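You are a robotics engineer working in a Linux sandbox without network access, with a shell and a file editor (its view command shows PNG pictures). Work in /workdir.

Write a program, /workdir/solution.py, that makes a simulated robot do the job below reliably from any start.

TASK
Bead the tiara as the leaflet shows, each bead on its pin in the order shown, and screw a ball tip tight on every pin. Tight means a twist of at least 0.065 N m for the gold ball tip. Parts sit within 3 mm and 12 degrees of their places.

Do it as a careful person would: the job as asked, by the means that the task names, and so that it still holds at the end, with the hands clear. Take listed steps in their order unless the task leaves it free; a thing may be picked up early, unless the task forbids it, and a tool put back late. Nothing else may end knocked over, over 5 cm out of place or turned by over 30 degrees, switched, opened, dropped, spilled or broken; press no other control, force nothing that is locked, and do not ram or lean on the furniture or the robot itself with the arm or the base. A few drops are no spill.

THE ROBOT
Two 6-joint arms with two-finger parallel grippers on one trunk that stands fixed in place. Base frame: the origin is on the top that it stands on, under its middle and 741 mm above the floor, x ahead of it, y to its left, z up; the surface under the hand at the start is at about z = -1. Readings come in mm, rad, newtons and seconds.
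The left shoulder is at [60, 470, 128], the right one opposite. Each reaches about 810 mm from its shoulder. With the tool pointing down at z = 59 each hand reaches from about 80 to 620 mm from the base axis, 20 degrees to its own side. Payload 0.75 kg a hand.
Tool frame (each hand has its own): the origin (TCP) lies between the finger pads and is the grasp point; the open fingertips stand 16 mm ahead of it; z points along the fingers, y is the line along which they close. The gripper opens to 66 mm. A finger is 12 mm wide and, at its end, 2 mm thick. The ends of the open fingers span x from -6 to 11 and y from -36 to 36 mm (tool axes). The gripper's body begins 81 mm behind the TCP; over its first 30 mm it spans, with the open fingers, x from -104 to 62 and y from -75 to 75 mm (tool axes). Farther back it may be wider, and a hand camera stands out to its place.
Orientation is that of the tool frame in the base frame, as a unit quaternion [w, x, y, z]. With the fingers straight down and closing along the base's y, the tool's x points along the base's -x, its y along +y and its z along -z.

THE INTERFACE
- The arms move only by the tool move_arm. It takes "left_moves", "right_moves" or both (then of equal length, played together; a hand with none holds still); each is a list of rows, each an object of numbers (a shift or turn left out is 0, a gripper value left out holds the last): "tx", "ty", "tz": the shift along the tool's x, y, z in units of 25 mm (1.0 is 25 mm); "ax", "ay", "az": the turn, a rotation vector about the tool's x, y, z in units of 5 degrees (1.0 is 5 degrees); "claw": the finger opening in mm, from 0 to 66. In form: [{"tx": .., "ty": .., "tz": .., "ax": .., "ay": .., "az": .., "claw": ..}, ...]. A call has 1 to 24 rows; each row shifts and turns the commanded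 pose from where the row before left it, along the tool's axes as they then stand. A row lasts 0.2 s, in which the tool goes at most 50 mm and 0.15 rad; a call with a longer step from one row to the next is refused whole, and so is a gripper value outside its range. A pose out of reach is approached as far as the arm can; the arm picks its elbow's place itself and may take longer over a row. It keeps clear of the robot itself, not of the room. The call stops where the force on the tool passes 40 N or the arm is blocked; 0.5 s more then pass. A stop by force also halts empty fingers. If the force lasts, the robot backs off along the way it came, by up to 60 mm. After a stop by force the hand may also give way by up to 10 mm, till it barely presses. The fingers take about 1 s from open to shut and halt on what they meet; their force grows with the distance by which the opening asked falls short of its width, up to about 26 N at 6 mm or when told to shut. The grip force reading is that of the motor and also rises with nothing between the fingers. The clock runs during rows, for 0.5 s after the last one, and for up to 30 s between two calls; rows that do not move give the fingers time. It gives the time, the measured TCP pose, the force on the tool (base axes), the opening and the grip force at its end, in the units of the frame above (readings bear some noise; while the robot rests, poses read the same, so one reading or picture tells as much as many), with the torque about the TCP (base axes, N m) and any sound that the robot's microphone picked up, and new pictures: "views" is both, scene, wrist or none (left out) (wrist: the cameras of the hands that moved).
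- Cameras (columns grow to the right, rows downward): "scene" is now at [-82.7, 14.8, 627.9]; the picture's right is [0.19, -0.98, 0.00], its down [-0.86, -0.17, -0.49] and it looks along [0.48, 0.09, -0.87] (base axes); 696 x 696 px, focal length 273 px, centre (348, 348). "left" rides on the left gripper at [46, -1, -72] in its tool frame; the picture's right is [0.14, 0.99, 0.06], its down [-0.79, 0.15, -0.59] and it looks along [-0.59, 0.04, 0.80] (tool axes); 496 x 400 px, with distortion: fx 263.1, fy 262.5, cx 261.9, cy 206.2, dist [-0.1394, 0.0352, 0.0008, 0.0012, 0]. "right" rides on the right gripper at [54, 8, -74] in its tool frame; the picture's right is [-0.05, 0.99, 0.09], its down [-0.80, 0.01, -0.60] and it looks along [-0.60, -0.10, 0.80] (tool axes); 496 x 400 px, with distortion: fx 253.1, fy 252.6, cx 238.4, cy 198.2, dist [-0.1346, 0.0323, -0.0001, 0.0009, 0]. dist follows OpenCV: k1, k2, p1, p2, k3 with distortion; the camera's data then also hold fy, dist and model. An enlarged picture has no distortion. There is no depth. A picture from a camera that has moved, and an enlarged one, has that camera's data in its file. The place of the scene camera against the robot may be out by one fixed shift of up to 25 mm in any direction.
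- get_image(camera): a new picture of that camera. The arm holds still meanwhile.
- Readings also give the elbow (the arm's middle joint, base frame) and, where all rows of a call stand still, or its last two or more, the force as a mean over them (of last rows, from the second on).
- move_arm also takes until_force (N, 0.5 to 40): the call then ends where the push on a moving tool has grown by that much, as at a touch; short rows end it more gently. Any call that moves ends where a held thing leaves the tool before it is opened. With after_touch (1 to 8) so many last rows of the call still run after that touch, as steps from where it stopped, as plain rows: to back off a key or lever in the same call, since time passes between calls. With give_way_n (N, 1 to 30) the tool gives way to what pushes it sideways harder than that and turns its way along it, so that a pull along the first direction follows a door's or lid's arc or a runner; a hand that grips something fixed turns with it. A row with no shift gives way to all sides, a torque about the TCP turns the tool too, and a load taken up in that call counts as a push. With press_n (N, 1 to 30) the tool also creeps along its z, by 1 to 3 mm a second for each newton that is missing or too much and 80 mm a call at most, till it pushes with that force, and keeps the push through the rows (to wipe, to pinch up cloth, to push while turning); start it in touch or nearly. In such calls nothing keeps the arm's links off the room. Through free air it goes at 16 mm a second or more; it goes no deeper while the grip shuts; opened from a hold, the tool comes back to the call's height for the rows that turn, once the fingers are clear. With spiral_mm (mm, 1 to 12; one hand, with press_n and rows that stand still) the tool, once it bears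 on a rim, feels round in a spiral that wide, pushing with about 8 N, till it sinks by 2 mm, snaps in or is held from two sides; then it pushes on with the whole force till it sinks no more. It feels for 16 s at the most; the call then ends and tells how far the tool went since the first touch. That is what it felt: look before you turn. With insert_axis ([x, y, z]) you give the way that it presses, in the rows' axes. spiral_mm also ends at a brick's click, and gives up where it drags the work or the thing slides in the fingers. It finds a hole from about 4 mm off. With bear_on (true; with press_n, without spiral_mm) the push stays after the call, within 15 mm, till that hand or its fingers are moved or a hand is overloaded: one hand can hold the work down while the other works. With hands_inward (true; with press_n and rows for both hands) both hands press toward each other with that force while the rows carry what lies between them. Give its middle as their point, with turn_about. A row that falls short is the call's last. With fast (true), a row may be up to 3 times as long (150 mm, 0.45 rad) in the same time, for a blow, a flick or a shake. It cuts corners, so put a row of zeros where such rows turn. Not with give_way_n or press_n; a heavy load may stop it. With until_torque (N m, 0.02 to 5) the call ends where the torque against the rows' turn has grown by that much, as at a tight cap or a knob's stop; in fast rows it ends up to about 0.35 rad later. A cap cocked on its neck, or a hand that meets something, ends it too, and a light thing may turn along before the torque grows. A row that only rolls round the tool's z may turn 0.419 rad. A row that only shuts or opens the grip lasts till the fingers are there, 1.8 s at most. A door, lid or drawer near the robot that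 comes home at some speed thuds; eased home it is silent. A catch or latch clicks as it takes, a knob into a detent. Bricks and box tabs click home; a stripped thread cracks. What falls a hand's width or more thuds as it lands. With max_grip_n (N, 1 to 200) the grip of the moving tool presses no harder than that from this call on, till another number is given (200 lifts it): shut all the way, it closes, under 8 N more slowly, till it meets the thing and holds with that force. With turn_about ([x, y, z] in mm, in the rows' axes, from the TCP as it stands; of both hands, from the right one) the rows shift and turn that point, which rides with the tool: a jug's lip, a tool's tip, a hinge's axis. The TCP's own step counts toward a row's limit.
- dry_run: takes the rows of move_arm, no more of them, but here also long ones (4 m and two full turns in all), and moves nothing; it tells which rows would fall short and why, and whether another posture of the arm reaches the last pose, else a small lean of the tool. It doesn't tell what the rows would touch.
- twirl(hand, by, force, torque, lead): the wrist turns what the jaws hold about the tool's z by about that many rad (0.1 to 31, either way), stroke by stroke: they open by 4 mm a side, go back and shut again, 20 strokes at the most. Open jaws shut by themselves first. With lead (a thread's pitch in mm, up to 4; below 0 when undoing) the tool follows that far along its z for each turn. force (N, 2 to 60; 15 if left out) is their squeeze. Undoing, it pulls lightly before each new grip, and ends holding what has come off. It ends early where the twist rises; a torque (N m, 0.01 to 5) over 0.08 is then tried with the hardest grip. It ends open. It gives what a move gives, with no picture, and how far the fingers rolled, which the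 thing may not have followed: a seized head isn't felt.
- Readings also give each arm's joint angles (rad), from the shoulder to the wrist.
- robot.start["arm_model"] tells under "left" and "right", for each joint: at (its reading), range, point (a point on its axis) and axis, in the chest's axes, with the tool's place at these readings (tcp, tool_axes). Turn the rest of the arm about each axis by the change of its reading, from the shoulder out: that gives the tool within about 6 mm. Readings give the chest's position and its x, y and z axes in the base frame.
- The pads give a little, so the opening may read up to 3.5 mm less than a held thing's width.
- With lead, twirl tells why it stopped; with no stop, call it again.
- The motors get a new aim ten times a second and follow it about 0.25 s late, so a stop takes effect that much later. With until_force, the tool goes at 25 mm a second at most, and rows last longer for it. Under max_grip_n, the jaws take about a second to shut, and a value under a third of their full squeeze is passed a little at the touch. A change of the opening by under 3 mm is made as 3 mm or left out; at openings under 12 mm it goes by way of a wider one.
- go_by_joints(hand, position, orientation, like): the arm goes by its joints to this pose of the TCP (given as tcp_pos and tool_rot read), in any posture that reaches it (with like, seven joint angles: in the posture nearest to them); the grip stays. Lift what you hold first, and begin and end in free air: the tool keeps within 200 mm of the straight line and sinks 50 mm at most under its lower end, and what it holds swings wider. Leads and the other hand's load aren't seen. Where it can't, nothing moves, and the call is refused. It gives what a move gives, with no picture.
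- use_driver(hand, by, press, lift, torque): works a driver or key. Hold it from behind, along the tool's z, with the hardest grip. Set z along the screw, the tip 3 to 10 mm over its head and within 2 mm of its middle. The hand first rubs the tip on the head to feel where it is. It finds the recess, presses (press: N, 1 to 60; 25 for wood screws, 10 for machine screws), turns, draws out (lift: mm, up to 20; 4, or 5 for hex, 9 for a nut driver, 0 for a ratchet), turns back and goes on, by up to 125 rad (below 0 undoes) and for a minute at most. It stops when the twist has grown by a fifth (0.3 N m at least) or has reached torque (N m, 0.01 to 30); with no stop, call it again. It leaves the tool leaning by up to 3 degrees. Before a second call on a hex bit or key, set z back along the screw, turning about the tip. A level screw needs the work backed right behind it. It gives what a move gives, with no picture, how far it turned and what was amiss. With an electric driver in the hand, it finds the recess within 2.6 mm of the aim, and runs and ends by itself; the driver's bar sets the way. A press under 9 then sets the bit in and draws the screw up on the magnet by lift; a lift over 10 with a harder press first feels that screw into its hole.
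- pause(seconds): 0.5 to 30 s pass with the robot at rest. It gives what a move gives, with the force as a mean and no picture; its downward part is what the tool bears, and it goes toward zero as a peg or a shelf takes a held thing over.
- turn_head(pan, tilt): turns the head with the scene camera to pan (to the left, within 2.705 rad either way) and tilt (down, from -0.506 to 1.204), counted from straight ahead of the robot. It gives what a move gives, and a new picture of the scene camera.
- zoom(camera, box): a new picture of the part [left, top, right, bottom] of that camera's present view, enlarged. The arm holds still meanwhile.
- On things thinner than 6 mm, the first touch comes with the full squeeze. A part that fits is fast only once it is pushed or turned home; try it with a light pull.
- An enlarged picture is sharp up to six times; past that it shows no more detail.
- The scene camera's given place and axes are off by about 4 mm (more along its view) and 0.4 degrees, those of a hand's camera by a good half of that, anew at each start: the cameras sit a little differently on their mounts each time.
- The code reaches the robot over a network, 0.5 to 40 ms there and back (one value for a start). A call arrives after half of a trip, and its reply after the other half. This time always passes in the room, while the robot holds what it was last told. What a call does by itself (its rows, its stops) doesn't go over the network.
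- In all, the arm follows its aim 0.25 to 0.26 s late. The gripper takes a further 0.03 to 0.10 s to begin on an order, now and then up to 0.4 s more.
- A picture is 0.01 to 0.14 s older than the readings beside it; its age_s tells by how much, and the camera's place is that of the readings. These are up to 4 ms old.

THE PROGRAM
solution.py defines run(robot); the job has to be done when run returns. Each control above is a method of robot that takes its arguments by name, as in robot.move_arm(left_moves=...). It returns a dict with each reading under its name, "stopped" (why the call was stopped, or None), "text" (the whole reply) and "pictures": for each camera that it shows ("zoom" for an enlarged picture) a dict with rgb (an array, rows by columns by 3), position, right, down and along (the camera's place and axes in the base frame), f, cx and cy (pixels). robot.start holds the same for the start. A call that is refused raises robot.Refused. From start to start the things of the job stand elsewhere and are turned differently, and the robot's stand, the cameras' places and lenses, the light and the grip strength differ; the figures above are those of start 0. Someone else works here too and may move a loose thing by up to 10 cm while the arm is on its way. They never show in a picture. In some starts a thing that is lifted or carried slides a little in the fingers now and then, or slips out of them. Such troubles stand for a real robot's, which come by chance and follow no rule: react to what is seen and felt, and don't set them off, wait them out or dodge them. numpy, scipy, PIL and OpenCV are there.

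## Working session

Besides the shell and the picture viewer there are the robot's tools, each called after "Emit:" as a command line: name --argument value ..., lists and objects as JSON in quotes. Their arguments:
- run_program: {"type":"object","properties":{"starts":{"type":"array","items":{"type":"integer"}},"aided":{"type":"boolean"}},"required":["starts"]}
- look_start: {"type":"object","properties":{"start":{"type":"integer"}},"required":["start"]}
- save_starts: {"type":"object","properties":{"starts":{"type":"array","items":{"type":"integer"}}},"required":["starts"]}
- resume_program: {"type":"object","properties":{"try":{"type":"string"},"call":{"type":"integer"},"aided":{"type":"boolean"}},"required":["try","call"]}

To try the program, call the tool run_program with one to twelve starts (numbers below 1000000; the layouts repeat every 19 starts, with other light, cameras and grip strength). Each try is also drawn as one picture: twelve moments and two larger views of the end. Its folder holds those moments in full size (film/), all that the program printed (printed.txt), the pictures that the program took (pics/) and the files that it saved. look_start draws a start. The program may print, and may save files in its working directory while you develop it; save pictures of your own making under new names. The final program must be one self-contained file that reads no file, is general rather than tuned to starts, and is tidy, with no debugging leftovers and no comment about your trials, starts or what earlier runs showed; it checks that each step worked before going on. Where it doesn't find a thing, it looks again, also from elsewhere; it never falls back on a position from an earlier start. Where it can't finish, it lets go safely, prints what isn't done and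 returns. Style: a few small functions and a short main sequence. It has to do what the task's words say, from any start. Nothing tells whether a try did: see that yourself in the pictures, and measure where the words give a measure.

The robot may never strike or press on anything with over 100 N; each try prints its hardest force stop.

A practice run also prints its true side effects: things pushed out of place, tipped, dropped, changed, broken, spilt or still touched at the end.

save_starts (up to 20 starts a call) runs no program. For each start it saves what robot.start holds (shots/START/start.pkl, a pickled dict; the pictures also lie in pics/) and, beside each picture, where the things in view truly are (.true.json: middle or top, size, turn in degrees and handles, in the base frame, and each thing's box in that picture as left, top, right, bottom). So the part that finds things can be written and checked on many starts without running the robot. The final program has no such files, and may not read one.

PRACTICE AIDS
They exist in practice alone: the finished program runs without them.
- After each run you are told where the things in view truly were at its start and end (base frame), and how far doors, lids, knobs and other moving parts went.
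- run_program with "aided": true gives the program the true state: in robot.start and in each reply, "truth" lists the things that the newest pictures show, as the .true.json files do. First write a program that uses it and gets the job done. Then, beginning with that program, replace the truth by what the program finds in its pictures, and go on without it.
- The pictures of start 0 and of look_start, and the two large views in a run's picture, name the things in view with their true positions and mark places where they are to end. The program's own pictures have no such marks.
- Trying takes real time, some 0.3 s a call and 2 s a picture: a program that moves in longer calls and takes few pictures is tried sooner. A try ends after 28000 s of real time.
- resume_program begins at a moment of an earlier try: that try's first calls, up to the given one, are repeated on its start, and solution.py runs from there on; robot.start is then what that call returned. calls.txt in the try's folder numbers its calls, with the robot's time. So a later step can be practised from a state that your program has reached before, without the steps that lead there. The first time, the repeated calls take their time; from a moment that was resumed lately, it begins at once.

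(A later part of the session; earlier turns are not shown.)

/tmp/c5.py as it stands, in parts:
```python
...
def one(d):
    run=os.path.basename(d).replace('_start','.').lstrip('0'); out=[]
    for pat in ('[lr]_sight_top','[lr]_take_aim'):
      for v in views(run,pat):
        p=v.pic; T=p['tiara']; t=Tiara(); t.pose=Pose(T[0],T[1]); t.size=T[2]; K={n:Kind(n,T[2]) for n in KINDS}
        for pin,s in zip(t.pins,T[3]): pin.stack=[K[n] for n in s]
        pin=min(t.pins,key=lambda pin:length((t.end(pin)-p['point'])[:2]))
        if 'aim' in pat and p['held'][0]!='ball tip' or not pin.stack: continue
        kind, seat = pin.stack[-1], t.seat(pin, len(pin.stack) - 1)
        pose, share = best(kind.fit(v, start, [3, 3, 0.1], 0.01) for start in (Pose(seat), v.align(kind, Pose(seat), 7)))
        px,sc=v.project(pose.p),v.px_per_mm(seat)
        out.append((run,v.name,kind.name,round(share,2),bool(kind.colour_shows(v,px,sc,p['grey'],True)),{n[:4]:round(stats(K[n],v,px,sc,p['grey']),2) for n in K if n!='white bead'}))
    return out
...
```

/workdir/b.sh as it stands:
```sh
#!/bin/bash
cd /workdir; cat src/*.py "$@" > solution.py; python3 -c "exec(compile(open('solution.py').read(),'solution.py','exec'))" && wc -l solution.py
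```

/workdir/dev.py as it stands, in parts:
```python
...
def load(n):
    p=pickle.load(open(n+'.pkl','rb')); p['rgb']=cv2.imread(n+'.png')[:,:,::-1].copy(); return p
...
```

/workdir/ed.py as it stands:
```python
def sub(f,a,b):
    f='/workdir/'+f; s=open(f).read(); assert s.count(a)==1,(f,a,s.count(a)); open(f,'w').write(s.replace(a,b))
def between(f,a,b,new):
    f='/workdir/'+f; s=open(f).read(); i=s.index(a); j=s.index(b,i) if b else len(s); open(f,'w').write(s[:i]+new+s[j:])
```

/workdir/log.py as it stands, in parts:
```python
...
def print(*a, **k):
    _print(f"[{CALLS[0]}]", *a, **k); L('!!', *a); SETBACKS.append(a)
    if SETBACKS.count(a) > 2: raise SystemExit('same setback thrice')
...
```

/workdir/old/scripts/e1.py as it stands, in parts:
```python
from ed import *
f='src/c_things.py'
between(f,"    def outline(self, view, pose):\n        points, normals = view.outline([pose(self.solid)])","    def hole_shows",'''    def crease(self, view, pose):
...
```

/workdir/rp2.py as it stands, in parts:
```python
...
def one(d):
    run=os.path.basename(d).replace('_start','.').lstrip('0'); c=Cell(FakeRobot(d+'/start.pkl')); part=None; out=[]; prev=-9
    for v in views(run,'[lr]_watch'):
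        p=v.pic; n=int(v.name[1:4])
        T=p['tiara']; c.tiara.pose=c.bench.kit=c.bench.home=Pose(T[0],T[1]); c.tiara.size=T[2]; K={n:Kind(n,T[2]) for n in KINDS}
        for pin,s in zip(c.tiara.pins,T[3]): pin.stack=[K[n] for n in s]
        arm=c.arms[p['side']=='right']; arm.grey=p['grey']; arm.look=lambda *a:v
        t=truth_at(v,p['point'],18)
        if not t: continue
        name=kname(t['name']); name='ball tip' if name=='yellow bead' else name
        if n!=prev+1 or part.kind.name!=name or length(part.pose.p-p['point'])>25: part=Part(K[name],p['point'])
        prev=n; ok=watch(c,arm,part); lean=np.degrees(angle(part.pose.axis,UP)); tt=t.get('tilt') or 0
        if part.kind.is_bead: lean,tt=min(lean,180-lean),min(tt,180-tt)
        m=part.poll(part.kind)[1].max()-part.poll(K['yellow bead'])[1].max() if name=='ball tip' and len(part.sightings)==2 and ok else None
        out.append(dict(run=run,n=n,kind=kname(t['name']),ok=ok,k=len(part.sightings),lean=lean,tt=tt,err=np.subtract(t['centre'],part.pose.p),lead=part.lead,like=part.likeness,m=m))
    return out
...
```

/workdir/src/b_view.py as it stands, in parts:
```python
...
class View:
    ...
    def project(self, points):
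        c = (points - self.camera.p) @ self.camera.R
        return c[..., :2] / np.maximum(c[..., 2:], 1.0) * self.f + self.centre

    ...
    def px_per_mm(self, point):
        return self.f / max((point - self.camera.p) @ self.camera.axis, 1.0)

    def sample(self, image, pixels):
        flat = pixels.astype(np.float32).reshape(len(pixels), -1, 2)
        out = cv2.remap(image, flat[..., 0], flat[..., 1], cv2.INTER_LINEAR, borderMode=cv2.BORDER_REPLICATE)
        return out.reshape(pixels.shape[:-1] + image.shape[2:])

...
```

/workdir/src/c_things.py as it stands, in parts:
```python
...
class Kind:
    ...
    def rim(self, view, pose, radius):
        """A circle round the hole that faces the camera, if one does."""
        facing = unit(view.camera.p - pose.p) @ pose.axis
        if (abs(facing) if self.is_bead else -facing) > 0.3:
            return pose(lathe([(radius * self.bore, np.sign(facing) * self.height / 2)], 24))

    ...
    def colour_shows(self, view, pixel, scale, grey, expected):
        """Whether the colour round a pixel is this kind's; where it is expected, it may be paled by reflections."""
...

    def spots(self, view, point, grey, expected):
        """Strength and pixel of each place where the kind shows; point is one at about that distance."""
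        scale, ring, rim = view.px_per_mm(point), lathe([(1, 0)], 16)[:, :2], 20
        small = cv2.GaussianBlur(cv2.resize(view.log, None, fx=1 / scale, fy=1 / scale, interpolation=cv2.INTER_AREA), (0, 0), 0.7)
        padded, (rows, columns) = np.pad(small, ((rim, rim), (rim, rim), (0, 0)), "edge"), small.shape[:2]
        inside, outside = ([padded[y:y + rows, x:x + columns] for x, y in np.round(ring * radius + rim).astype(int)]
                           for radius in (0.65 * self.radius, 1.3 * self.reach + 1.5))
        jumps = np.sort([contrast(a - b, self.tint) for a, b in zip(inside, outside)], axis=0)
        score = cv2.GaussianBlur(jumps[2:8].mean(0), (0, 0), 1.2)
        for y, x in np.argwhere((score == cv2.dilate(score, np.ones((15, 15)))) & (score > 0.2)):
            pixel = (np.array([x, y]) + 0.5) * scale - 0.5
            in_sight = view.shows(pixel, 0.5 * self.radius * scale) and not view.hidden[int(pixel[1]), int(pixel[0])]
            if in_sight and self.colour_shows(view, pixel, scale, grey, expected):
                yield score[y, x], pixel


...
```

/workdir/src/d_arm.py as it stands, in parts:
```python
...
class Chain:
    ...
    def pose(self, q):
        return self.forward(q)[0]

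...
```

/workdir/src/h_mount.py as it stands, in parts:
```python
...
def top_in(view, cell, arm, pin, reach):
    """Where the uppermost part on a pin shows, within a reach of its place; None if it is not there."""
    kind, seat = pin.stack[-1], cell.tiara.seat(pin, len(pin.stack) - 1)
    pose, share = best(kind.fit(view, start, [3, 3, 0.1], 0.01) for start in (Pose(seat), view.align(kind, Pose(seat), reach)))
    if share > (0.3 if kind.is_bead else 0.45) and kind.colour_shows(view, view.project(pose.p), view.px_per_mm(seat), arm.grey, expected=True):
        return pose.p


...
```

View /workdir/pics/a.png

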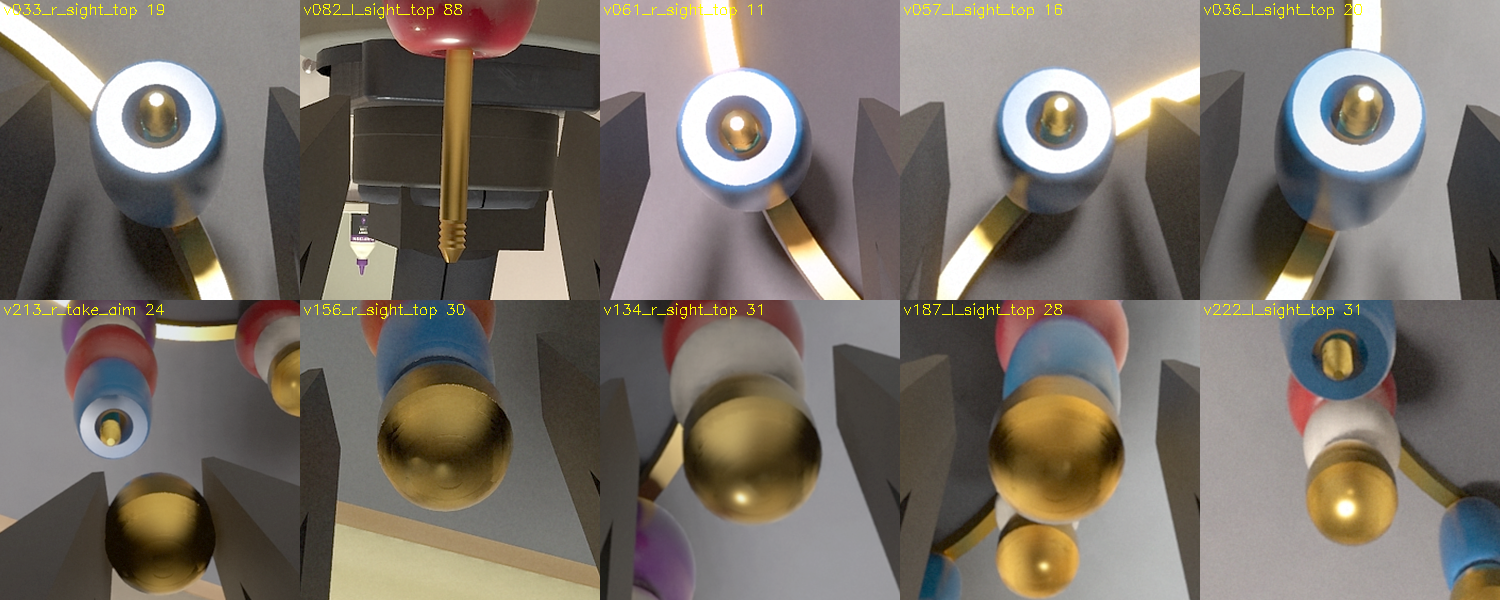

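```bash
cd /workdir && grep -h " v134 " runs/039_start60/log.txt | cut -c1-200; grep -h " v187 " runs/039_start63/log.txt | cut -c1-200;  grep -h " v156 " runs/036_start53/log.txt | cut -c1-200; grep -h '!!' runs/039_*/log.txt | cut -c1-160; python3 - <<'EOF'
import pickle,numpy as np
R=pickle.load(open('/tmp/c5.pkl','rb'))
print(np.sort([r[3] for r in R if r[2]=='ball tip' and r[4]])[:60])
for k in ('blue bead','red bead','white bead','purple bead'): print(k,np.sort([r[3] for r in R if r[2]==k and r[4]])[:12])
EOF
```

```text
[592 v134 1492s]   top (array([ 0. , -0.1, -0. ]), 'in tool', array([1.2, 1. , 7.9])) 0.67 true[ 0.3 -3.8 -2.9] tilt 0 yaw -151.0
[597 v134 1504s]   stroke 26/75 STOP drift [-0.3 -0.2  0.3] w 13.2 F [0.5, -1.2, -0.7] T -0.1
[807 v187 2138s]   top (array([-0.6,  0.2, -0. ]), 'in tool', array([0.3, 0.1, 8.9])) 0.55 true[-8.2 -0.4 -0.1] tilt 0 yaw 28.0
[809 v187 2145s]   stroke 4/270 STOP drift [-0.7 -1.1  0. ] w 13.0 F [-1.1, 3.0, -3.1] T -0.08
[812 v187 2151s] !! The tiara is finished.
[812 v187 2151s] END
[690 v156 1660s]   top (array([ 1.1,  1.2, -0. ]), 'in tool', array([ 0.2,  0.2, 10.2])) 0.60 true[-4.3  1.  -0.2] tilt 0 yaw -91.0
[692 v156 1666s]   stroke 11/270 STOP drift [-0.7  1.2  0. ] w 12.9 F [0.3, 0.8, 1.2] T -0.17
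[696 v156 1673s] !! The tiara is finished.
[696 v156 1673s] END
[853 v183 2201s] !! The tiara is finished.
[229 v61 599s] !! blue bead for the right outer pin: the blue bead is not seen on the right outer pin
[848 v191 2181s] !! The tiara is finished.
[424 v117 993s] !! blue bead for the centre pin: the centre pin is not where it was
[471 v135 1143s] !! blue bead for the centre pin: the blue bead is not seen on the centre pin
[474 v136 1148s] !! blue bead for the centre pin: the tiara is not seen standing on its board
[475 v137 1151s] !! blue bead for the centre pin: the tiara is not seen standing on its board
[476 v138 1153s] !! blue bead for the centre pin: the tiara is not seen standing on its board
[868 v215 2186s] !! ball tip for the centre pin: no ball tip is found
[1020 v285 2586s] !! ball tip for the centre pin: no ball tip is found
[1162 v351 2961s] !! ball tip for the centre pin: no ball tip is found
[783 v175 1945s] !! The tiara is finished.
[785 v171 2109s] !! The tiara is finished.
[736 v165 1855s] !! The tiara is finished.
[737 v165 1813s] !! The tiara is finished.
[812 v187 2151s] !! The tiara is finished.
[209 v57 519s] !! blue bead for the right outer pin: the blue bead is not seen on the right outer pin
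[322 v98 865s] !! white bead for the left inner pin: the white bead is not seen on the left inner pin
[857 v213 2139s] !! ball tip for the centre pin: the centre pin is not where it was
[935 v235 2321s] !! The tiara is finished.
[724 v157 1849s] !! The tiara is finished.
[105 v36 285s] !! blue bead for the left outer pin: the blue bead is not seen on the left outer pin
[742 v178 1940s] !! The tiara is finished.
[0.3  0.31 0.37 0.37 0.39 0.39 0.39 0.41 0.41 0.41 0.41 0.41 0.41 0.41
 0.41 0.41 0.41 0.42 0.42 0.42 0.43 0.43 0.43 0.43 0.44 0.44 0.44 0.44
 0.44 0.44 0.44 0.44 0.44 0.44 0.44 0.44 0.44 0.45 0.45 0.45 0.45 0.45
 0.45 0.45 0.45 0.45 0.45 0.45 0.45 0.46 0.46 0.46 0.46 0.46 0.46 0.46
 0.46 0.46 0.46 0.46]
blue bead [0.25 0.39 0.43 0.49 0.5  0.51 0.52 0.53 0.53 0.54 0.54 0.55]
red bead [0.44 0.44 0.47 0.47 0.48 0.48 0.49 0.5  0.5  0.5  0.5  0.51]
white bead [0.4  0.4  0.42 0.43 0.43 0.43 0.43 0.44 0.45 0.45 0.46 0.46]
purple bead [0.56 0.57 0.58 0.59 0.59 0.6  0.61 0.62 0.62 0.62 0.63 0.64]
```

```bash
cd /workdir && python3 - <<'EOF'
from ed import *
sub('src/c_things.py','''    def spots(self,''','''    def glares(self, view, pose):
        """Whether the broad flat end of a long bead mirrors a lamp, which hides its colour."""
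        face = self.rim(view, pose, 1.35) if self.is_long else None
        return face is not None and np.median(view.sample(view.log, view.project(face)[None])) > np.median(view.log[::8, ::8]) + 0.4

    def spots(self,''')
sub('src/h_mount.py','''    if share > (0.3 if kind.is_bead else 0.45) and kind.colour_shows(view, view.project(pose.p), view.px_per_mm(seat), arm.grey, expected=True):
''','''    coloured = kind.colour_shows(view, view.project(pose.p), view.px_per_mm(seat), arm.grey, expected=True)
    if coloured and share > (0.3 if kind.is_bead else 0.45) or kind.glares(view, pose) and share > 0.4:
''')
EOF
sed -i "s/bool(kind.colour_shows(v,px,sc,p\['grey'\],True))/bool(kind.colour_shows(v,px,sc,p['grey'],True) or kind.glares(v,pose) and share>0.4)/" /tmp/c5.py; python3 /tmp/c5.py 2>&1 | sed 's/np.float64//g' | grep "blue bead 0.[3-9]" | cut -c1-60; cat runs/039_*/log.txt | awk '/STEP/{b=($5=="ball")} b && /  top /' | grep -o ")) 0\.[0-9]*" | sort | uniq -c | head -12; sed -i 's/like=part.likeness/like=max(part.shares,default=0)/' rp2.py; time python3 rp2.py 039_start64 040_start64 039_start58
```

```text
36.48 v064_r_sight_top blue bead 0.3 False {'purp': (0.11), 
36.52 v034_r_sight_top blue bead 0.39 True {'purp': (0.0), '
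36.54 v067_r_sight_top blue bead 0.31 False {'purp': (0.0), 
36.94 v082_l_sight_top blue bead 0.41 False {'purp': (0.0), 
      3 )) 0.52
      2 )) 0.55
      6 )) 0.56
      2 )) 0.57
      5 )) 0.58
      7 )) 0.59
      3 )) 0.60
      6 )) 0.61
      2 )) 0.62
      5 )) 0.63
      5 )) 0.64
      2 )) 0.65
39.58 175 blue bead False 0 0 0 8.8 lead 0.00 like 0.00
39.58 176 blue bead False 0 0 0 8.8 lead 0.00 like 0.00
39.58 179 blue bead False 0 0 0 8.8 lead 0.00 like 0.00
39.58 180 blue bead False 0 0 0 8.8 lead 0.00 like 0.00
39.58 238 red bead False 0 0 0 6.2 lead 0.00 like 0.00
39.58 239 red bead False 0 0 0 6.2 lead 0.00 like 0.00
39.58 243 blue bead False 0 0 0 8.8 lead 0.00 like 0.00
39.58 244 blue bead False 0 0 0 8.8 lead 0.00 like 0.00
39.58 245 blue bead False 0 0 0 8.8 lead 0.00 like 0.00
39.58 246 blue bead False 0 0 0 8.8 lead 0.00 like 0.00
39.58 247 blue bead False 0 0 0 8.8 lead 0.00 like 0.00
39.58 308 red bead False 0 0 0 5.8 lead 0.00 like 0.00
39.58 309 red bead False 0 0 0 5.8 lead 0.00 like 0.00
39.58 313 blue bead False 0 0 0 8.8 lead 0.00 like 0.00
39.58 314 blue bead False 0 0 0 8.8 lead 0.00 like 0.00
39.58 315 blue bead False 0 0 0 8.8 lead 0.00 like 0.00
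39.58 316 blue bead False 0 0 0 8.8 lead 0.00 like 0.00
145
ball tip [0.39 0.63 0.79 0.95 0.96 0.98 1.01 1.02 1.06 1.09 1.09 1.14]
yellow bead [-0.6]
real	1m19.950s
user	2m29.254s
sys	0m0.292s
```

```bash
cd /workdir && ./b.sh dbg.py log.py && df -h /workdir | tail -1 && du -sh runs
```

```text
1615 solution.py
/dev/vda        252G  7.0G   75G   9% /
5.4G	runs
```

Emit:
run_program --starts '[57,58,65,66,67,68,69,70,71,72,76,77]' --aided true

```text
start 57: the program ran to its end; ended at 1474 s after 881 calls; force stops 0; side effects: none; picture: runs/041_start57/film.png
truly, at the start (base frame, mm): large purple bead middle [419.0, -142.0, 20.0], turned -102.0 degrees; white bead middle [57.0, 62.0, 6.0], turned 97.0 degrees; red bead middle [259.0, -202.0, 18.0], turned -107.0 degrees; long blue bead middle [401.0, 284.0, 17.0], turned -77.0 degrees; red bead middle [230.0, 42.0, 18.0], turned -126.0 degrees; white bead middle [327.0, 133.0, 17.0], turned -171.0 degrees; red bead middle [298.0, -212.0, 18.0], turned -147.0 degrees; white bead middle [205.0, 304.0, 17.0], turned -139.0 degrees; long blue bead middle [207.0, -105.0, 5.0], turned -49.0 degrees; long blue bead middle [182.0, 106.0, 6.0], turned -7.0 degrees; gold ball tip middle [304.0, -175.0, 18.0], turned -179.0 degrees; gold ball tip middle [466.0, -72.0, 18.0], turned 76.0 degrees; gold ball tip middle [417.0, -26.0, 18.0], turned -106.0 degrees; gold ball tip middle [463.0, -128.0, 18.0], turned 53.0 degrees; gold ball tip middle [432.0, 249.0, 18.0], turned -116.0 degrees; tiara band middle [342.0, 43.0, 56.0], turned -84.0 degrees
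truly, at the end (base frame, mm): large purple bead middle [286.0, 42.0, 39.0], turned -6.0 degrees; white bead middle [294.0, 81.0, 52.0], turned 110.0 degrees; red bead middle [286.0, 42.0, 70.0], turned -175.0 degrees; long blue bead middle [324.0, 109.0, 39.0], turned -147.0 degrees; red bead middle [295.0, 81.0, 37.0], turned -99.0 degrees; white bead middle [301.0, 5.0, 52.0], turned -53.0 degrees; red bead middle [301.0, 5.0, 37.0], turned -27.0 degrees; white bead middle [286.0, 42.0, 55.0], turned -144.0 degrees; long blue bead middle [333.0, -18.0, 39.0], turned -94.0 degrees; long blue bead middle [286.0, 42.0, 87.0], turned -120.0 degrees; gold ball tip middle [300.0, 5.0, 66.0], turned 41.0 degrees; gold ball tip middle [286.0, 42.0, 105.0], turned -44.0 degrees; gold ball tip middle [324.0, 109.0, 56.0], turned 35.0 degrees; gold ball tip middle [333.0, -18.0, 56.0], turned 39.0 degrees; gold ball tip middle [294.0, 81.0, 66.0], turned -160.0 degrees; green bead middle [231.0, 274.0, 18.0], turned -84.0 degrees
[881] The tiara is finished.

start 58: the program ran to its end; ended at 1437 s after 889 calls; force stops 0; side effects: none; picture: runs/041_start58/film.png
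truly, at the start (base frame, mm): large purple bead middle [165.0, -76.0, 0.0], turned 35.0 degrees; white bead middle [201.0, 278.0, 8.0], turned 62.0 degrees; red bead middle [339.0, -224.0, -1.0], turned 33.0 degrees; long blue bead middle [336.0, 237.0, 8.0], turned 61.0 degrees; red bead middle [174.0, 24.0, -1.0], turned 167.0 degrees; white bead middle [361.0, 179.0, 8.0], turned 135.0 degrees; red bead middle [373.0, -147.0, 9.0], turned 104.0 degrees; white bead middle [264.0, 381.0, -3.0], turned -177.0 degrees; long blue bead middle [191.0, 216.0, 8.0], turned -5.0 degrees; long blue bead middle [220.0, -70.0, 8.0], turned -90.0 degrees; gold ball tip middle [247.0, 236.0, 9.0], turned -25.0 degrees; gold ball tip middle [190.0, -215.0, -3.0], turned -40.0 degrees; gold ball tip middle [148.0, 207.0, -2.0], turned 13.0 degrees; gold ball tip middle [426.0, 33.0, -2.0], turned 114.0 degrees; gold ball tip middle [224.0, 73.0, 9.0], turned -95.0 degrees; yellow bead middle [302.0, -126.0, 8.0], turned -84.0 degrees
truly, at the end (base frame, mm): large purple bead middle [247.0, 101.0, 29.0], turned 107.0 degrees; white bead middle [247.0, 101.0, 44.0], turned 81.0 degrees; red bead middle [261.0, 65.0, 27.0], turned 104.0 degrees; long blue bead middle [282.0, 164.0, 29.0], turned 174.0 degrees; red bead middle [255.0, 138.0, 27.0], turned -123.0 degrees; white bead middle [261.0, 65.0, 41.0], turned 14.0 degrees; red bead middle [247.0, 101.0, 58.0], turned 56.0 degrees; white bead middle [255.0, 137.0, 41.0], turned -16.0 degrees; long blue bead middle [246.0, 101.0, 75.0], turned -97.0 degrees; long blue bead middle [292.0, 44.0, 29.0], turned 49.0 degrees; gold ball tip middle [255.0, 137.0, 55.0], turned -134.0 degrees; gold ball tip middle [247.0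, 100.0, 91.0], turned 140.0 degrees; gold ball tip middle [282.0, 164.0, 45.0], turned 13.0 degrees; gold ball tip middle [261.0, 65.0, 55.0], turned 106.0 degrees; gold ball tip middle [293.0, 43.0, 45.0], turned 33.0 degrees; green bead middle [192.0, 319.0, 9.0], turned -84.0 degrees
[484] ball tip for the right inner pin: the ball tip is not where it was seen
[889] The tiara is finished.

start 65: the program ran to its end; ended at 1380 s after 844 calls; force stops 0; side effects: none; picture: runs/041_start65/film.png
truly, at the start (base frame, mm): large purple bead middle [404.0, 147.0, 18.0], turned -79.0 degrees; white bead middle [265.0, 270.0, 15.0], turned -173.0 degrees; red bead middle [386.0, 266.0, 17.0], turned -151.0 degrees; long blue bead middle [230.0, -3.0, 16.0], turned -139.0 degrees; red bead middle [363.0, 166.0, 17.0], turned 159.0 degrees; white bead middle [186.0, 286.0, 15.0], turned 15.0 degrees; red bead middle [211.0, -169.0, 17.0], turned 157.0 degrees; white bead middle [389.0, -220.0, 15.0], turned -42.0 degrees; long blue bead middle [204.0, 79.0, 16.0], turned 135.0 degrees; long blue bead middle [156.0, -104.0, 4.0], turned 8.0 degrees; gold ball tip middle [410.0, -189.0, 16.0], turned -135.0 degrees; gold ball tip middle [186.0, -36.0, 16.0], turned 90.0 degrees; gold ball tip middle [403.0, 92.0, 16.0], turned -174.0 degrees; gold ball tip middle [366.0, 221.0, 16.0], turned -49.0 degrees; tiara band middle [305.0, 33.0, 54.0], turned -90.0 degrees; yellow bead middle [280.0, -201.0, 15.0], turned -90.0 degrees
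truly, at the end (base frame, mm): large purple bead middle [252.0, 28.0, 37.0], turned -132.0 degrees; white bead middle [252.0, 28.0, 53.0], turned 82.0 degrees; red bead middle [262.0, 65.0, 35.0], turned 61.0 degrees; long blue bead middle [252.0, 28.0, 84.0], turned -180.0 degrees; red bead middle [252.0, 28.0, 67.0], turned 1.0 degrees; red bead middle [264.0, -10.0, 35.0], turned -154.0 degrees; white bead middle [264.0, -10.0, 50.0], turned 5.0 degrees; gold ball tip middle [265.0, -10.0, 64.0], turned 32.0 degrees; gold ball tip middle [296.0, -34.0, 54.0], turned -135.0 degrees; gold ball tip middle [252.0, 27.0, 102.0], turned 133.0 degrees; gold ball tip middle [292.0, 91.0, 54.0], turned 144.0 degrees; gold ball tip middle [262.0, 65.0, 64.0], turned 61.0 degrees; green bead middle [223.0, 264.0, 17.0], turned -91.0 degrees; yellow bead middle [278.0, -204.0, 15.0], turned -91.0 degrees; tiara band middle [303.0, 29.0, 54.0], turned -88.0 degrees; tiara bead board middle [295.0, 29.0, 10.0], turned -91.0 degrees
[844] The tiara is finished.

start 66: the program ran to its end; ended at 1266 s after 792 calls; force stops 0; side effects: none; picture: runs/041_start66/film.png
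truly, at the start (base frame, mm): large purple bead middle [158.0, -33.0, 15.0], turned 158.0 degrees; white bead middle [342.0, 71.0, 12.0], turned -37.0 degrees; red bead middle [344.0, -186.0, 13.0], turned -175.0 degrees; long blue bead middle [144.0, -167.0, 12.0], turned 173.0 degrees; red bead middle [275.0, 46.0, 13.0], turned -91.0 degrees; white bead middle [365.0, -122.0, 12.0], turned 41.0 degrees; red bead middle [273.0, -321.0, 13.0], turned -84.0 degrees; white bead middle [308.0, 37.0, 12.0], turned -63.0 degrees; long blue bead middle [336.0, -307.0, 12.0], turned 124.0 degrees; long blue bead middle [395.0, 81.0, 12.0], turned -154.0 degrees; gold ball tip middle [280.0, -163.0, 13.0], turned 28.0 degrees; gold ball tip middle [298.0, -261.0, 13.0], turned -137.0 degrees; gold ball tip middle [197.0, -37.0, 13.0], turned 10.0 degrees; gold ball tip middle [319.0, 88.0, 13.0], turned -127.0 degrees; gold ball tip middle [136.0, 143.0, 2.0], turned -62.0 degrees; yellow bead middle [241.0, -307.0, 12.0], turned -93.0 degrees
truly, at the end (base frame, mm): large purple bead middle [223.0, -64.0, 34.0], turned -128.0 degrees; red bead middle [223.0, -64.0, 66.0], turned -118.0 degrees; long blue bead middle [223.0, -64.0, 84.0], turned 12.0 degrees; red bead middle [238.0, -26.0, 33.0], turned 155.0 degrees; white bead middle [232.0, -104.0, 48.0], turned 163.0 degrees; red bead middle [231.0, -104.0, 33.0], turned 51.0 degrees; white bead middle [223.0, -64.0, 51.0], turned -36.0 degrees; long blue bead middle [262.0, -131.0, 34.0], turned -21.0 degrees; gold ball tip middle [261.0, -132.0, 52.0], turned -102.0 degrees; gold ball tip middle [232.0, -103.0, 62.0], turned 115.0 degrees; gold ball tip middle [223.0, -64.0, 101.0], turned 46.0 degrees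; gold ball tip middle [272.0, -2.0, 52.0], turned -173.0 degrees; gold ball tip middle [238.0, -26.0, 62.0], turned 23.0 degrees; yellow bead middle [239.0, -308.0, 12.0], turned -93.0 degrees; green bead middle [205.0, 177.0, 13.0], turned -93.0 degrees; tiara band middle [276.0, -68.0, 52.0], turned -95.0 degrees
[792] The tiara is finished.

start 67: the program ran to its end; ended at 1287 s after 819 calls; force stops 0; side effects: none; picture: runs/041_start67/film.png
truly, at the start (base frame, mm): large purple bead middle [412.0, -115.0, 10.0], turned 171.0 degrees; white bead middle [83.0, 73.0, -3.0], turned -150.0 degrees; red bead middle [323.0, -276.0, -2.0], turned -173.0 degrees; long blue bead middle [251.0, 100.0, 7.0], turned -5.0 degrees; red bead middle [280.0, -247.0, 8.0], turned 80.0 degrees; white bead middle [391.0, 121.0, 7.0], turned 101.0 degrees; red bead middle [418.0, -212.0, 8.0], turned -111.0 degrees; white bead middle [187.0, -25.0, 7.0], turned 130.0 degrees; long blue bead middle [353.0, -133.0, 7.0], turned 160.0 degrees; long blue bead middle [381.0, 213.0, 7.0], turned -41.0 degrees; gold ball tip middle [246.0, 293.0, -2.0], turned -33.0 degrees; gold ball tip middle [411.0, -67.0, 8.0], turned 84.0 degrees; gold ball tip middle [207.0, -43.0, 8.0], turned -37.0 degrees; gold ball tip middle [207.0, 82.0, 8.0], turned 107.0 degrees; gold ball tip middle [311.0, 305.0, -2.0], turned 78.0 degrees; yellow bead middle [304.0, -221.0, 7.0], turned -84.0 degrees
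truly, at the end (base frame, mm): large purple bead middle [253.0, 1.0, 28.0], turned 171.0 degrees; white bead middle [253.0, 1.0, 43.0], turned -145.0 degrees; red bead middle [266.0, -34.0, 27.0], turned 37.0 degrees; long blue bead middle [253.0, 2.0, 74.0], turned 154.0 degrees; red bead middle [253.0, 1.0, 57.0], turned 124.0 degrees; white bead middle [262.0, 39.0, 40.0], turned 42.0 degrees; red bead middle [263.0, 39.0, 27.0], turned 109.0 degrees; long blue bead middle [297.0, -56.0, 28.0], turned 19.0 degrees; long blue bead middle [292.0, 64.0, 28.0], turned 80.0 degrees; gold ball tip middle [253.0, 2.0, 90.0], turned 166.0 degrees; gold ball tip middle [297.0, -56.0, 44.0], turned -36.0 degrees; gold ball tip middle [266.0, -34.0, 54.0], turned 99.0 degrees; gold ball tip middle [291.0, 64.0, 44.0], turned -143.0 degrees; gold ball tip middle [263.0, 38.0, 54.0], turned 96.0 degrees; green bead middle [202.0, 218.0, 8.0], turned -85.0 degrees; yellow bead middle [302.0, -222.0, 7.0], turned -84.0 degrees
[360] ball tip for the left inner pin: the ball tip is held badly for the left inner pin
[819] The tiara is finished.

start 68: the program ran to its end; ended at 1446 s after 898 calls; force stops 0; side effects: none; picture: runs/041_start68/film.png
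truly, at the start (base frame, mm): large purple bead middle [195.0, 159.0, 17.0], turned -164.0 degrees; white bead middle [98.0, 52.0, 3.0], turned 34.0 degrees; red bead middle [110.0, 123.0, 5.0], turned 111.0 degrees; long blue bead middle [157.0, 66.0, 14.0], turned -68.0 degrees; red bead middle [94.0, -146.0, 4.0], turned -42.0 degrees; white bead middle [340.0, 95.0, 14.0], turned 150.0 degrees; red bead middle [209.0, -292.0, 4.0], turned 167.0 degrees; white bead middle [223.0, 207.0, 14.0], turned -167.0 degrees; long blue bead middle [117.0, -96.0, 3.0], turned -50.0 degrees; long blue bead middle [100.0, 140.0, 3.0], turned -172.0 degrees; gold ball tip middle [288.0, 188.0, 15.0], turned -59.0 degrees; gold ball tip middle [207.0, -221.0, 15.0], turned 100.0 degrees; gold ball tip middle [155.0, -76.0, 15.0], turned 48.0 degrees; gold ball tip middle [109.0, -235.0, 4.0], turned -75.0 degrees; gold ball tip middle [160.0, 150.0, 15.0], turned 158.0 degrees; yellow bead middle [251.0, -222.0, 14.0], turned -88.0 degrees
truly, at the end (base frame, mm): large purple bead middle [208.0, 6.0, 35.0], turned 75.0 degrees; white bead middle [223.0, -30.0, 48.0], turned -51.0 degrees; red bead middle [215.0, 43.0, 34.0], turned 23.0 degrees; long blue bead middle [208.0, 6.0, 82.0], turned 96.0 degrees; red bead middle [208.0, 6.0, 65.0], turned -20.0 degrees; white bead middle [208.0, 6.0, 51.0], turned -164.0 degrees; red bead middle [223.0, -30.0, 34.0], turned -159.0 degrees; gold ball tip middle [216.0, 44.0, 62.0], turned 27.0 degrees; gold ball tip middle [223.0, -30.0, 62.0], turned 72.0 degrees; gold ball tip middle [208.0, 6.0, 99.0], turned 46.0 degrees; gold ball tip middle [255.0, -52.0, 52.0], turned -110.0 degrees; gold ball tip middle [244.0,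 71.0, 52.0], turned 106.0 degrees; green bead middle [170.0, 238.0, 15.0], turned -88.0 degrees; yellow bead middle [245.0, -220.0, 14.0], turned -88.0 degrees; tiara band middle [258.0, 10.0, 52.0], turned -85.0 degrees; tiara bead board middle [251.0, 11.0, 8.0], turned -88.0 degrees
[898] The tiara is finished.

start 69: the program ran to its end; ended at 1316 s after 825 calls; force stops 0; side effects: none; picture: runs/041_start69/film.png
truly, at the start (base frame, mm): large purple bead middle [219.0, -119.0, 12.0], turned 79.0 degrees; white bead middle [348.0, -97.0, 9.0], turned 161.0 degrees; red bead middle [363.0, -11.0, 10.0], turned -112.0 degrees; long blue bead middle [195.0, -141.0, 9.0], turned -115.0 degrees; red bead middle [270.0, 293.0, 10.0], turned -169.0 degrees; white bead middle [201.0, 106.0, 9.0], turned 138.0 degrees; red bead middle [386.0, 205.0, 10.0], turned -98.0 degrees; white bead middle [177.0, 4.0, 9.0], turned 108.0 degrees; long blue bead middle [34.0, -120.0, -1.0], turned -156.0 degrees; long blue bead middle [363.0, 277.0, 9.0], turned 7.0 degrees; gold ball tip middle [363.0, 143.0, 10.0], turned 52.0 degrees; gold ball tip middle [129.0, -74.0, -1.0], turned -114.0 degrees; gold ball tip middle [122.0, 209.0, 0.0], turned 99.0 degrees; gold ball tip middle [138.0, 40.0, 0.0], turned -20.0 degrees; gold ball tip middle [395.0, 168.0, 0.0], turned -38.0 degrees; tiara band middle [285.0, 45.0, 46.0], turned -89.0 degrees
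truly, at the end (base frame, mm): large purple bead middle [234.0, 41.0, 29.0], turned 123.0 degrees; white bead middle [245.0, 6.0, 42.0], turned -137.0 degrees; red bead middle [245.0, 5.0, 28.0], turned -150.0 degrees; long blue bead middle [273.0, -18.0, 29.0], turned 12.0 degrees; red bead middle [245.0, 76.0, 28.0], turned -177.0 degrees; white bead middle [245.0, 77.0, 42.0], turned 58.0 degrees; red bead middle [234.0, 41.0, 58.0], turned -122.0 degrees; white bead middle [234.0, 41.0, 44.0], turned 168.0 degrees; long blue bead middle [234.0, 41.0, 74.0], turned -158.0 degrees; long blue bead middle [275.0, 99.0, 29.0], turned -144.0 degrees; gold ball tip middle [234.0, 41.0, 90.0], turned 100.0 degrees; gold ball tip middle [245.0, 5.0, 55.0], turned 54.0 degrees; gold ball tip middle [245.0, 77.0, 55.0], turned -14.0 degrees; gold ball tip middle [273.0, -18.0, 46.0], turned 21.0 degrees; gold ball tip middle [275.0, 100.0, 46.0], turned 124.0 degrees; green bead middle [202.0, 259.0, 10.0], turned -89.0 degrees
[825] The tiara is finished.

start 70: the program ran to its end; ended at 1497 s after 849 calls; force stops 0; side effects: none; picture: runs/041_start70/film.png
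truly, at the start (base frame, mm): large purple bead middle [159.0, 233.0, 12.0], turned 23.0 degrees; white bead middle [67.0, 196.0, 9.0], turned 158.0 degrees; red bead middle [124.0, 181.0, 11.0], turned -102.0 degrees; long blue bead middle [129.0, 29.0, 10.0], turned 52.0 degrees; red bead middle [96.0, 61.0, 11.0], turned -36.0 degrees; white bead middle [269.0, -179.0, 9.0], turned -100.0 degrees; red bead middle [239.0, -123.0, 11.0], turned 21.0 degrees; white bead middle [247.0, 204.0, 9.0], turned 177.0 degrees; long blue bead middle [47.0, 240.0, -1.0], turned -134.0 degrees; long blue bead middle [219.0, 403.0, -2.0], turned 46.0 degrees; gold ball tip middle [336.0, 366.0, -1.0], turned -90.0 degrees; gold ball tip middle [307.0, -67.0, 10.0], turned 147.0 degrees; gold ball tip middle [45.0, 289.0, -1.0], turned -103.0 degrees; gold ball tip middle [116.0, -167.0, 10.0], turned 138.0 degrees; gold ball tip middle [153.0, 381.0, -1.0], turned -31.0 degrees; green bead middle [103.0, 321.0, 11.0], turned -87.0 degrees
truly, at the end (base frame, mm): large purple bead middle [145.0, 88.0, 31.0], turned 23.0 degrees; white bead middle [144.0, 88.0, 47.0], turned 171.0 degrees; red bead middle [155.0, 126.0, 30.0], turned 169.0 degrees; red bead middle [144.0, 88.0, 62.0], turned -124.0 degrees; red bead middle [159.0, 51.0, 30.0], turned 39.0 degrees; white bead middle [155.0, 126.0, 44.0], turned 110.0 degrees; long blue bead middle [144.0, 88.0, 79.0], turned -16.0 degrees; long blue bead middle [184.0, 153.0, 31.0], turned 165.0 degrees; gold ball tip middle [184.0, 153.0, 48.0], turned -7.0 degrees; gold ball tip middle [191.0, 27.0, 48.0], turned 3.0 degrees; gold ball tip middle [145.0, 88.0, 96.0], turned -83.0 degrees; gold ball tip middle [159.0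, 50.0, 58.0], turned 25.0 degrees; gold ball tip middle [155.0, 126.0, 58.0], turned 4.0 degrees; green bead middle [102.0, 320.0, 11.0], turned -87.0 degrees; tiara band middle [197.0, 90.0, 48.0], turned -87.0 degrees; yellow bead middle [184.0, -145.0, 9.0], turned -87.0 degrees
[849] The tiara is finished.

start 71: the program ran to its end; ended at 1246 s after 744 calls; force stops 0; side effects: none; picture: runs/041_start71/film.png
truly, at the start (base frame, mm): large purple bead middle [207.0, -60.0, 12.0], turned -32.0 degrees; white bead middle [146.0, 61.0, -3.0], turned 140.0 degrees; red bead middle [151.0, -217.0, -1.0], turned 160.0 degrees; long blue bead middle [304.0, 46.0, 9.0], turned -90.0 degrees; red bead middle [309.0, -185.0, 10.0], turned 8.0 degrees; white bead middle [148.0, -170.0, -3.0], turned -5.0 degrees; red bead middle [258.0, -252.0, 10.0], turned -79.0 degrees; white bead middle [233.0, -357.0, 9.0], turned -96.0 degrees; long blue bead middle [259.0, 18.0, 9.0], turned -117.0 degrees; long blue bead middle [166.0, -49.0, 9.0], turned 121.0 degrees; gold ball tip middle [262.0, -208.0, 10.0], turned -180.0 degrees; gold ball tip middle [127.0, -255.0, -2.0], turned 158.0 degrees; gold ball tip middle [427.0, 168.0, -3.0], turned 86.0 degrees; gold ball tip middle [399.0, 82.0, 10.0], turned 112.0 degrees; gold ball tip middle [186.0, 200.0, 10.0], turned -5.0 degrees; green bead middle [205.0, 179.0, 10.0], turned -89.0 degrees
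truly, at the end (base frame, mm): large purple bead middle [244.0, -69.0, 32.0], turned 60.0 degrees; white bead middle [256.0, -28.0, 46.0], turned -144.0 degrees; red bead middle [244.0, -69.0, 64.0], turned 64.0 degrees; long blue bead middle [288.0, -1.0, 32.0], turned 72.0 degrees; red bead middle [255.0, -28.0, 30.0], turned -50.0 degrees; white bead middle [244.0, -69.0, 49.0], turned 84.0 degrees; red bead middle [257.0, -109.0, 30.0], turned 54.0 degrees; white bead middle [258.0, -108.0, 46.0], turned -66.0 degrees; long blue bead middle [244.0, -69.0, 83.0], turned 100.0 degrees; long blue bead middle [291.0, -133.0, 32.0], turned 36.0 degrees; gold ball tip middle [257.0, -108.0, 61.0], turned -16.0 degrees; gold ball tip middle [290.0, -134.0, 50.0], turned 5.0 degrees; gold ball tip middle [287.0, -1.0, 50.0], turned 43.0 degrees; gold ball tip middle [244.0, -68.0, 101.0], turned -103.0 degrees; gold ball tip middle [255.0, -28.0, 61.0], turned 43.0 degrees; yellow bead middle [280.0, -316.0, 9.0], turned -89.0 degrees
[744] The tiara is finished.

start 72: the program ran to its end; ended at 1176 s after 729 calls; force stops 0; side effects: none; picture: runs/041_start72/film.png
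truly, at the start (base frame, mm): large purple bead middle [300.0, 117.0, 12.0], turned -117.0 degrees; white bead middle [379.0, -61.0, 9.0], turned -101.0 degrees; red bead middle [221.0, -8.0, 11.0], turned -170.0 degrees; long blue bead middle [152.0, 102.0, -2.0], turned -140.0 degrees; red bead middle [179.0, -196.0, -1.0], turned 73.0 degrees; white bead middle [173.0, -118.0, -2.0], turned 65.0 degrees; red bead middle [198.0, 176.0, 11.0], turned 128.0 degrees; white bead middle [413.0, 143.0, 9.0], turned 153.0 degrees; long blue bead middle [146.0, 132.0, -2.0], turned 16.0 degrees; long blue bead middle [231.0, 89.0, 10.0], turned 13.0 degrees; gold ball tip middle [398.0, -130.0, 10.0], turned 7.0 degrees; gold ball tip middle [180.0, -51.0, -1.0], turned 32.0 degrees; gold ball tip middle [420.0, 97.0, 10.0], turned 176.0 degrees; gold ball tip middle [291.0, -261.0, 10.0], turned -122.0 degrees; gold ball tip middle [402.0, -174.0, 10.0], turned 87.0 degrees; tiara band middle [320.0, 20.0, 50.0], turned -86.0 degrees
truly, at the end (base frame, mm): large purple bead middle [266.0, 18.0, 32.0], turned -117.0 degrees; white bead middle [266.0, 18.0, 48.0], turned -115.0 degrees; red bead middle [266.0, 18.0, 63.0], turned -95.0 degrees; long blue bead middle [266.0, 18.0, 81.0], turned -151.0 degrees; red bead middle [280.0, -21.0, 30.0], turned -171.0 degrees; white bead middle [281.0, -20.0, 45.0], turned 96.0 degrees; red bead middle [275.0, 57.0, 30.0], turned 127.0 degrees; white bead middle [275.0, 58.0, 45.0], turned 123.0 degrees; long blue bead middle [314.0, -43.0, 32.0], turned 22.0 degrees; gold ball tip middle [266.0, 18.0, 99.0], turned -87.0 degrees; gold ball tip middle [304.0, 86.0, 49.0], turned -152.0 degrees; gold ball tip middle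 [275.0, 58.0, 60.0], turned -168.0 degrees; gold ball tip middle [280.0, -20.0, 60.0], turned 69.0 degrees; gold ball tip middle [314.0, -44.0, 49.0], turned -24.0 degrees; green bead middle [218.0, 257.0, 11.0], turned -86.0 degrees; yellow bead middle [310.0, -221.0, 9.0], turned -86.0 degrees
[545] ball tip for the right outer pin: the ball tip is not where it was seen
[729] The tiara is finished.

start 76: the program ran to its end; ended at 1319 s after 816 calls; force stops 0; side effects: none; picture: runs/041_start76/film.png
truly, at the start (base frame, mm): large purple bead middle [419.0, -142.0, 20.0], turned -102.0 degrees; white bead middle [57.0, 62.0, 6.0], turned 97.0 degrees; red bead middle [259.0, -202.0, 18.0], turned -107.0 degrees; long blue bead middle [401.0, 284.0, 17.0], turned -77.0 degrees; red bead middle [230.0, 42.0, 18.0], turned -126.0 degrees; white bead middle [327.0, 133.0, 17.0], turned -171.0 degrees; red bead middle [298.0, -212.0, 18.0], turned -147.0 degrees; white bead middle [205.0, 304.0, 17.0], turned -139.0 degrees; long blue bead middle [207.0, -105.0, 5.0], turned -49.0 degrees; long blue bead middle [182.0, 106.0, 6.0], turned -7.0 degrees; gold ball tip middle [304.0, -175.0, 18.0], turned -179.0 degrees; gold ball tip middle [466.0, -72.0, 18.0], turned 76.0 degrees; gold ball tip middle [417.0, -26.0, 18.0], turned -106.0 degrees; gold ball tip middle [463.0, -128.0, 18.0], turned 53.0 degrees; gold ball tip middle [432.0, 249.0, 18.0], turned -116.0 degrees; yellow bead middle [341.0, -196.0, 17.0], turned -84.0 degrees
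truly, at the end (base frame, mm): large purple bead middle [288.0, 34.0, 39.0], turned -157.0 degrees; white bead middle [288.0, 34.0, 55.0], turned 143.0 degrees; red bead middle [288.0, 34.0, 70.0], turned -12.0 degrees; long blue bead middle [322.0, 104.0, 39.0], turned 106.0 degrees; red bead middle [295.0, 74.0, 37.0], turned -82.0 degrees; white bead middle [306.0, -2.0, 52.0], turned -40.0 degrees; red bead middle [306.0, -2.0, 37.0], turned -12.0 degrees; long blue bead middle [289.0, 34.0, 87.0], turned -146.0 degrees; gold ball tip middle [306.0, -2.0, 66.0], turned 67.0 degrees; gold ball tip middle [288.0, 35.0, 105.0], turned -11.0 degrees; gold ball tip middle [322.0, 104.0, 56.0], turned 73.0 degrees; gold ball tip middle [340.0, -22.0, 56.0], turned 79.0 degrees; gold ball tip middle [295.0, 75.0, 66.0], turned 5.0 degrees; green bead middle [233.0, 271.0, 18.0], turned -84.0 degrees; yellow bead middle [340.0, -197.0, 17.0], turned -84.0 degrees; tiara band middle [340.0, 42.0, 56.0], turned -82.0 degrees
[816] The tiara is finished.

start 77: the program ran to its end; ended at 1378 s after 855 calls; force stops 0; side effects: none; picture: runs/041_start77/film.png
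truly, at the start (base frame, mm): large purple bead middle [165.0, -76.0, 0.0], turned 35.0 degrees; white bead middle [201.0, 278.0, 8.0], turned 62.0 degrees; red bead middle [339.0, -224.0, -1.0], turned 33.0 degrees; long blue bead middle [336.0, 237.0, 8.0], turned 61.0 degrees; red bead middle [174.0, 24.0, -1.0], turned 167.0 degrees; white bead middle [361.0, 179.0, 8.0], turned 135.0 degrees; red bead middle [373.0, -147.0, 9.0], turned 104.0 degrees; white bead middle [264.0, 381.0, -3.0], turned -177.0 degrees; long blue bead middle [191.0, 216.0, 8.0], turned -5.0 degrees; long blue bead middle [220.0, -70.0, 8.0], turned -90.0 degrees; gold ball tip middle [247.0, 236.0, 9.0], turned -25.0 degrees; gold ball tip middle [190.0, -215.0, -3.0], turned -40.0 degrees; gold ball tip middle [148.0, 207.0, -2.0], turned 13.0 degrees; gold ball tip middle [426.0, 33.0, -2.0], turned 114.0 degrees; gold ball tip middle [224.0, 73.0, 9.0], turned -95.0 degrees; yellow bead middle [302.0, -126.0, 8.0], turned -84.0 degrees
truly, at the end (base frame, mm): large purple bead middle [244.0, 102.0, 29.0], turned 134.0 degrees; white bead middle [244.0, 103.0, 44.0], turned 87.0 degrees; red bead middle [257.0, 67.0, 27.0], turned 103.0 degrees; long blue bead middle [282.0, 166.0, 29.0], turned -156.0 degrees; red bead middle [253.0, 140.0, 27.0], turned 65.0 degrees; white bead middle [257.0, 67.0, 41.0], turned 16.0 degrees; red bead middle [244.0, 103.0, 58.0], turned 89.0 degrees; white bead middle [253.0, 140.0, 41.0], turned -17.0 degrees; long blue bead middle [244.0, 103.0, 75.0], turned -38.0 degrees; long blue bead middle [289.0, 44.0, 29.0], turned -114.0 degrees; gold ball tip middle [253.0, 140.0, 55.0], turned -135.0 degrees; gold ball tip middle [244.0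, 103.0, 91.0], turned 153.0 degrees; gold ball tip middle [288.0, 45.0, 45.0], turned 36.0 degrees; gold ball tip middle [257.0, 67.0, 55.0], turned 169.0 degrees; gold ball tip middle [281.0, 166.0, 45.0], turned -71.0 degrees; green bead middle [190.0, 320.0, 9.0], turned -84.0 degrees
[855] The tiara is finished.
```

```bash
cd /workdir && cat > tw.py <<'EOF'
import glob,re,sys,numpy as np
tot=[];last=[]
for f in sorted(glob.glob('/workdir/runs/'+sys.argv[1]+'*/log.txt')):
    tips=[]
    for l in open(f):
        if 'STEP ball' in l: tips.append([])
        m=re.search(r'stroke (-?\d+)/(\d+) (STOP)? .* w (\S+) F .* T (\S+)',l)
        if m: tips[-1].append((int(m[1]),bool(m[3]),float(m[5])))
        if 'start False' in l: tips[-1]=[]
    print(f.split('/')[-2][4:],' | '.join(f"{sum(s[0] for s in t)}:"+','.join(f"{s[0]}@{-s[2]:.2f}" for s in t if s[1]) for t in tips))
EOF
python3 tw.py 041; ls runs/041_start57 | grep -v '^v[0-9]' | grep -v step | head; grep -h "start False" runs/041*/log.txt | wc -l; grep -h "reply:" runs/041*/log.txt | cut -c1-220 | head
```

```text
start57 1253:28@0.10,36@0.11 | 1234:34@0.11,5@0.02 | 1199:46@0.07,2@0.08 | 1275:104@0.16,20@0.07 | 1211:53@0.09,6@0.13
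start58 1166:50@0.11,3@0.10 | 1181:44@0.08,22@0.08 | 1175:16@0.07,9@0.09 | 1169:7@0.04,12@0.08 | 1174:15@0.07,8@0.04
start65 1293:22@0.16,27@0.16 | 1236:7@0.09,10@0.13 | 1257:84@0.07,23@0.07 | 1267:99@0.11,16@0.05 | 1258:96@0.09,10@0.13
start66 1294:24@0.11,6@0.04 | 1292:50@0.15,8@0.14 | 1310:215@0.10,4@0.10 | 1293:138@0.08,4@0.06 | 1291:137@0.04,4@0.02
start67 1131:32@0.06,35@0.04 | 1091:56@0.05,15@0.06 | 1123:208@0.02,33@0.02 | 1098:184@0.08,33@0.06 | 1080:186@0.05,13@0.05
start68 1291:34@0.10,12@0.09 | 1297:24@0.13,11@0.05 | 1308:143@0.14,14@0.15 | 1281:124@0.09,7@0.10 | 1278:121@0.06,6@0.06
start69 1244:45@0.04,16@0.03 | 1197:57@0.05,13@0.04 | 1219:53@0.16,14@0.10 | 1222:35@0.03,37@0.08 | 1241:64@0.11,26@0.09
start70 929:48@0.10,6@0.13 | 905:52@0.07,5@0.03 | 923:36@0.04,6@0.09 | 932:31@0.11,18@0.03 | 943:29@0.09,33@0.05
start71 1017:46@0.16,5@0.19 | 1023:49@0.09,10@0.09 | 1048:192@0.15,20@0.11 | 1037:132@0.05,23@0.13 | 1058:153@0.08,23@0.11
start72 966:88@0.08,3@0.11 | 983:7@0.09,11@0.10 | 990:91@0.06,17@0.15 | 1010:150@0.15,24@0.14 | 979:92@0.10,5@0.10
start76 1240:46@0.13,5@0.13 | 1221:28@0.07,5@0.07 | 1223:65@0.14,7@0.03 | 1243:66@0.13,27@0.11 | 1216:91@0.14,4@0.13
start77 1198:5@0.03,6@0.07 | 1162:41@0.06,4@0.01 | 1164:7@0.04,7@0.02 | 1175:15@0.07,9@0.06 | 1194:8@0.06,35@0.12
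calls.txt
film
film.png
log.txt
pics
printed.txt
solution.py
start.pkl
state.pkl
1
[347 v89 912s]    reply: left hand out of reach, approached as far as the arm can: row 2 (row 2: the arm would meet the robot's body; short by 7.0 mm and 0.0 rad) | left joints allow a turn about the tool's z of: [3.316,
[348 v89 914s]    reply: left hand out of reach, approached as far as the arm can: row 3 (row 3: the arm would meet the robot's body; short by 7.0 mm and 0.0 rad) | left joints allow a turn about the tool's z of: [2.269,
```

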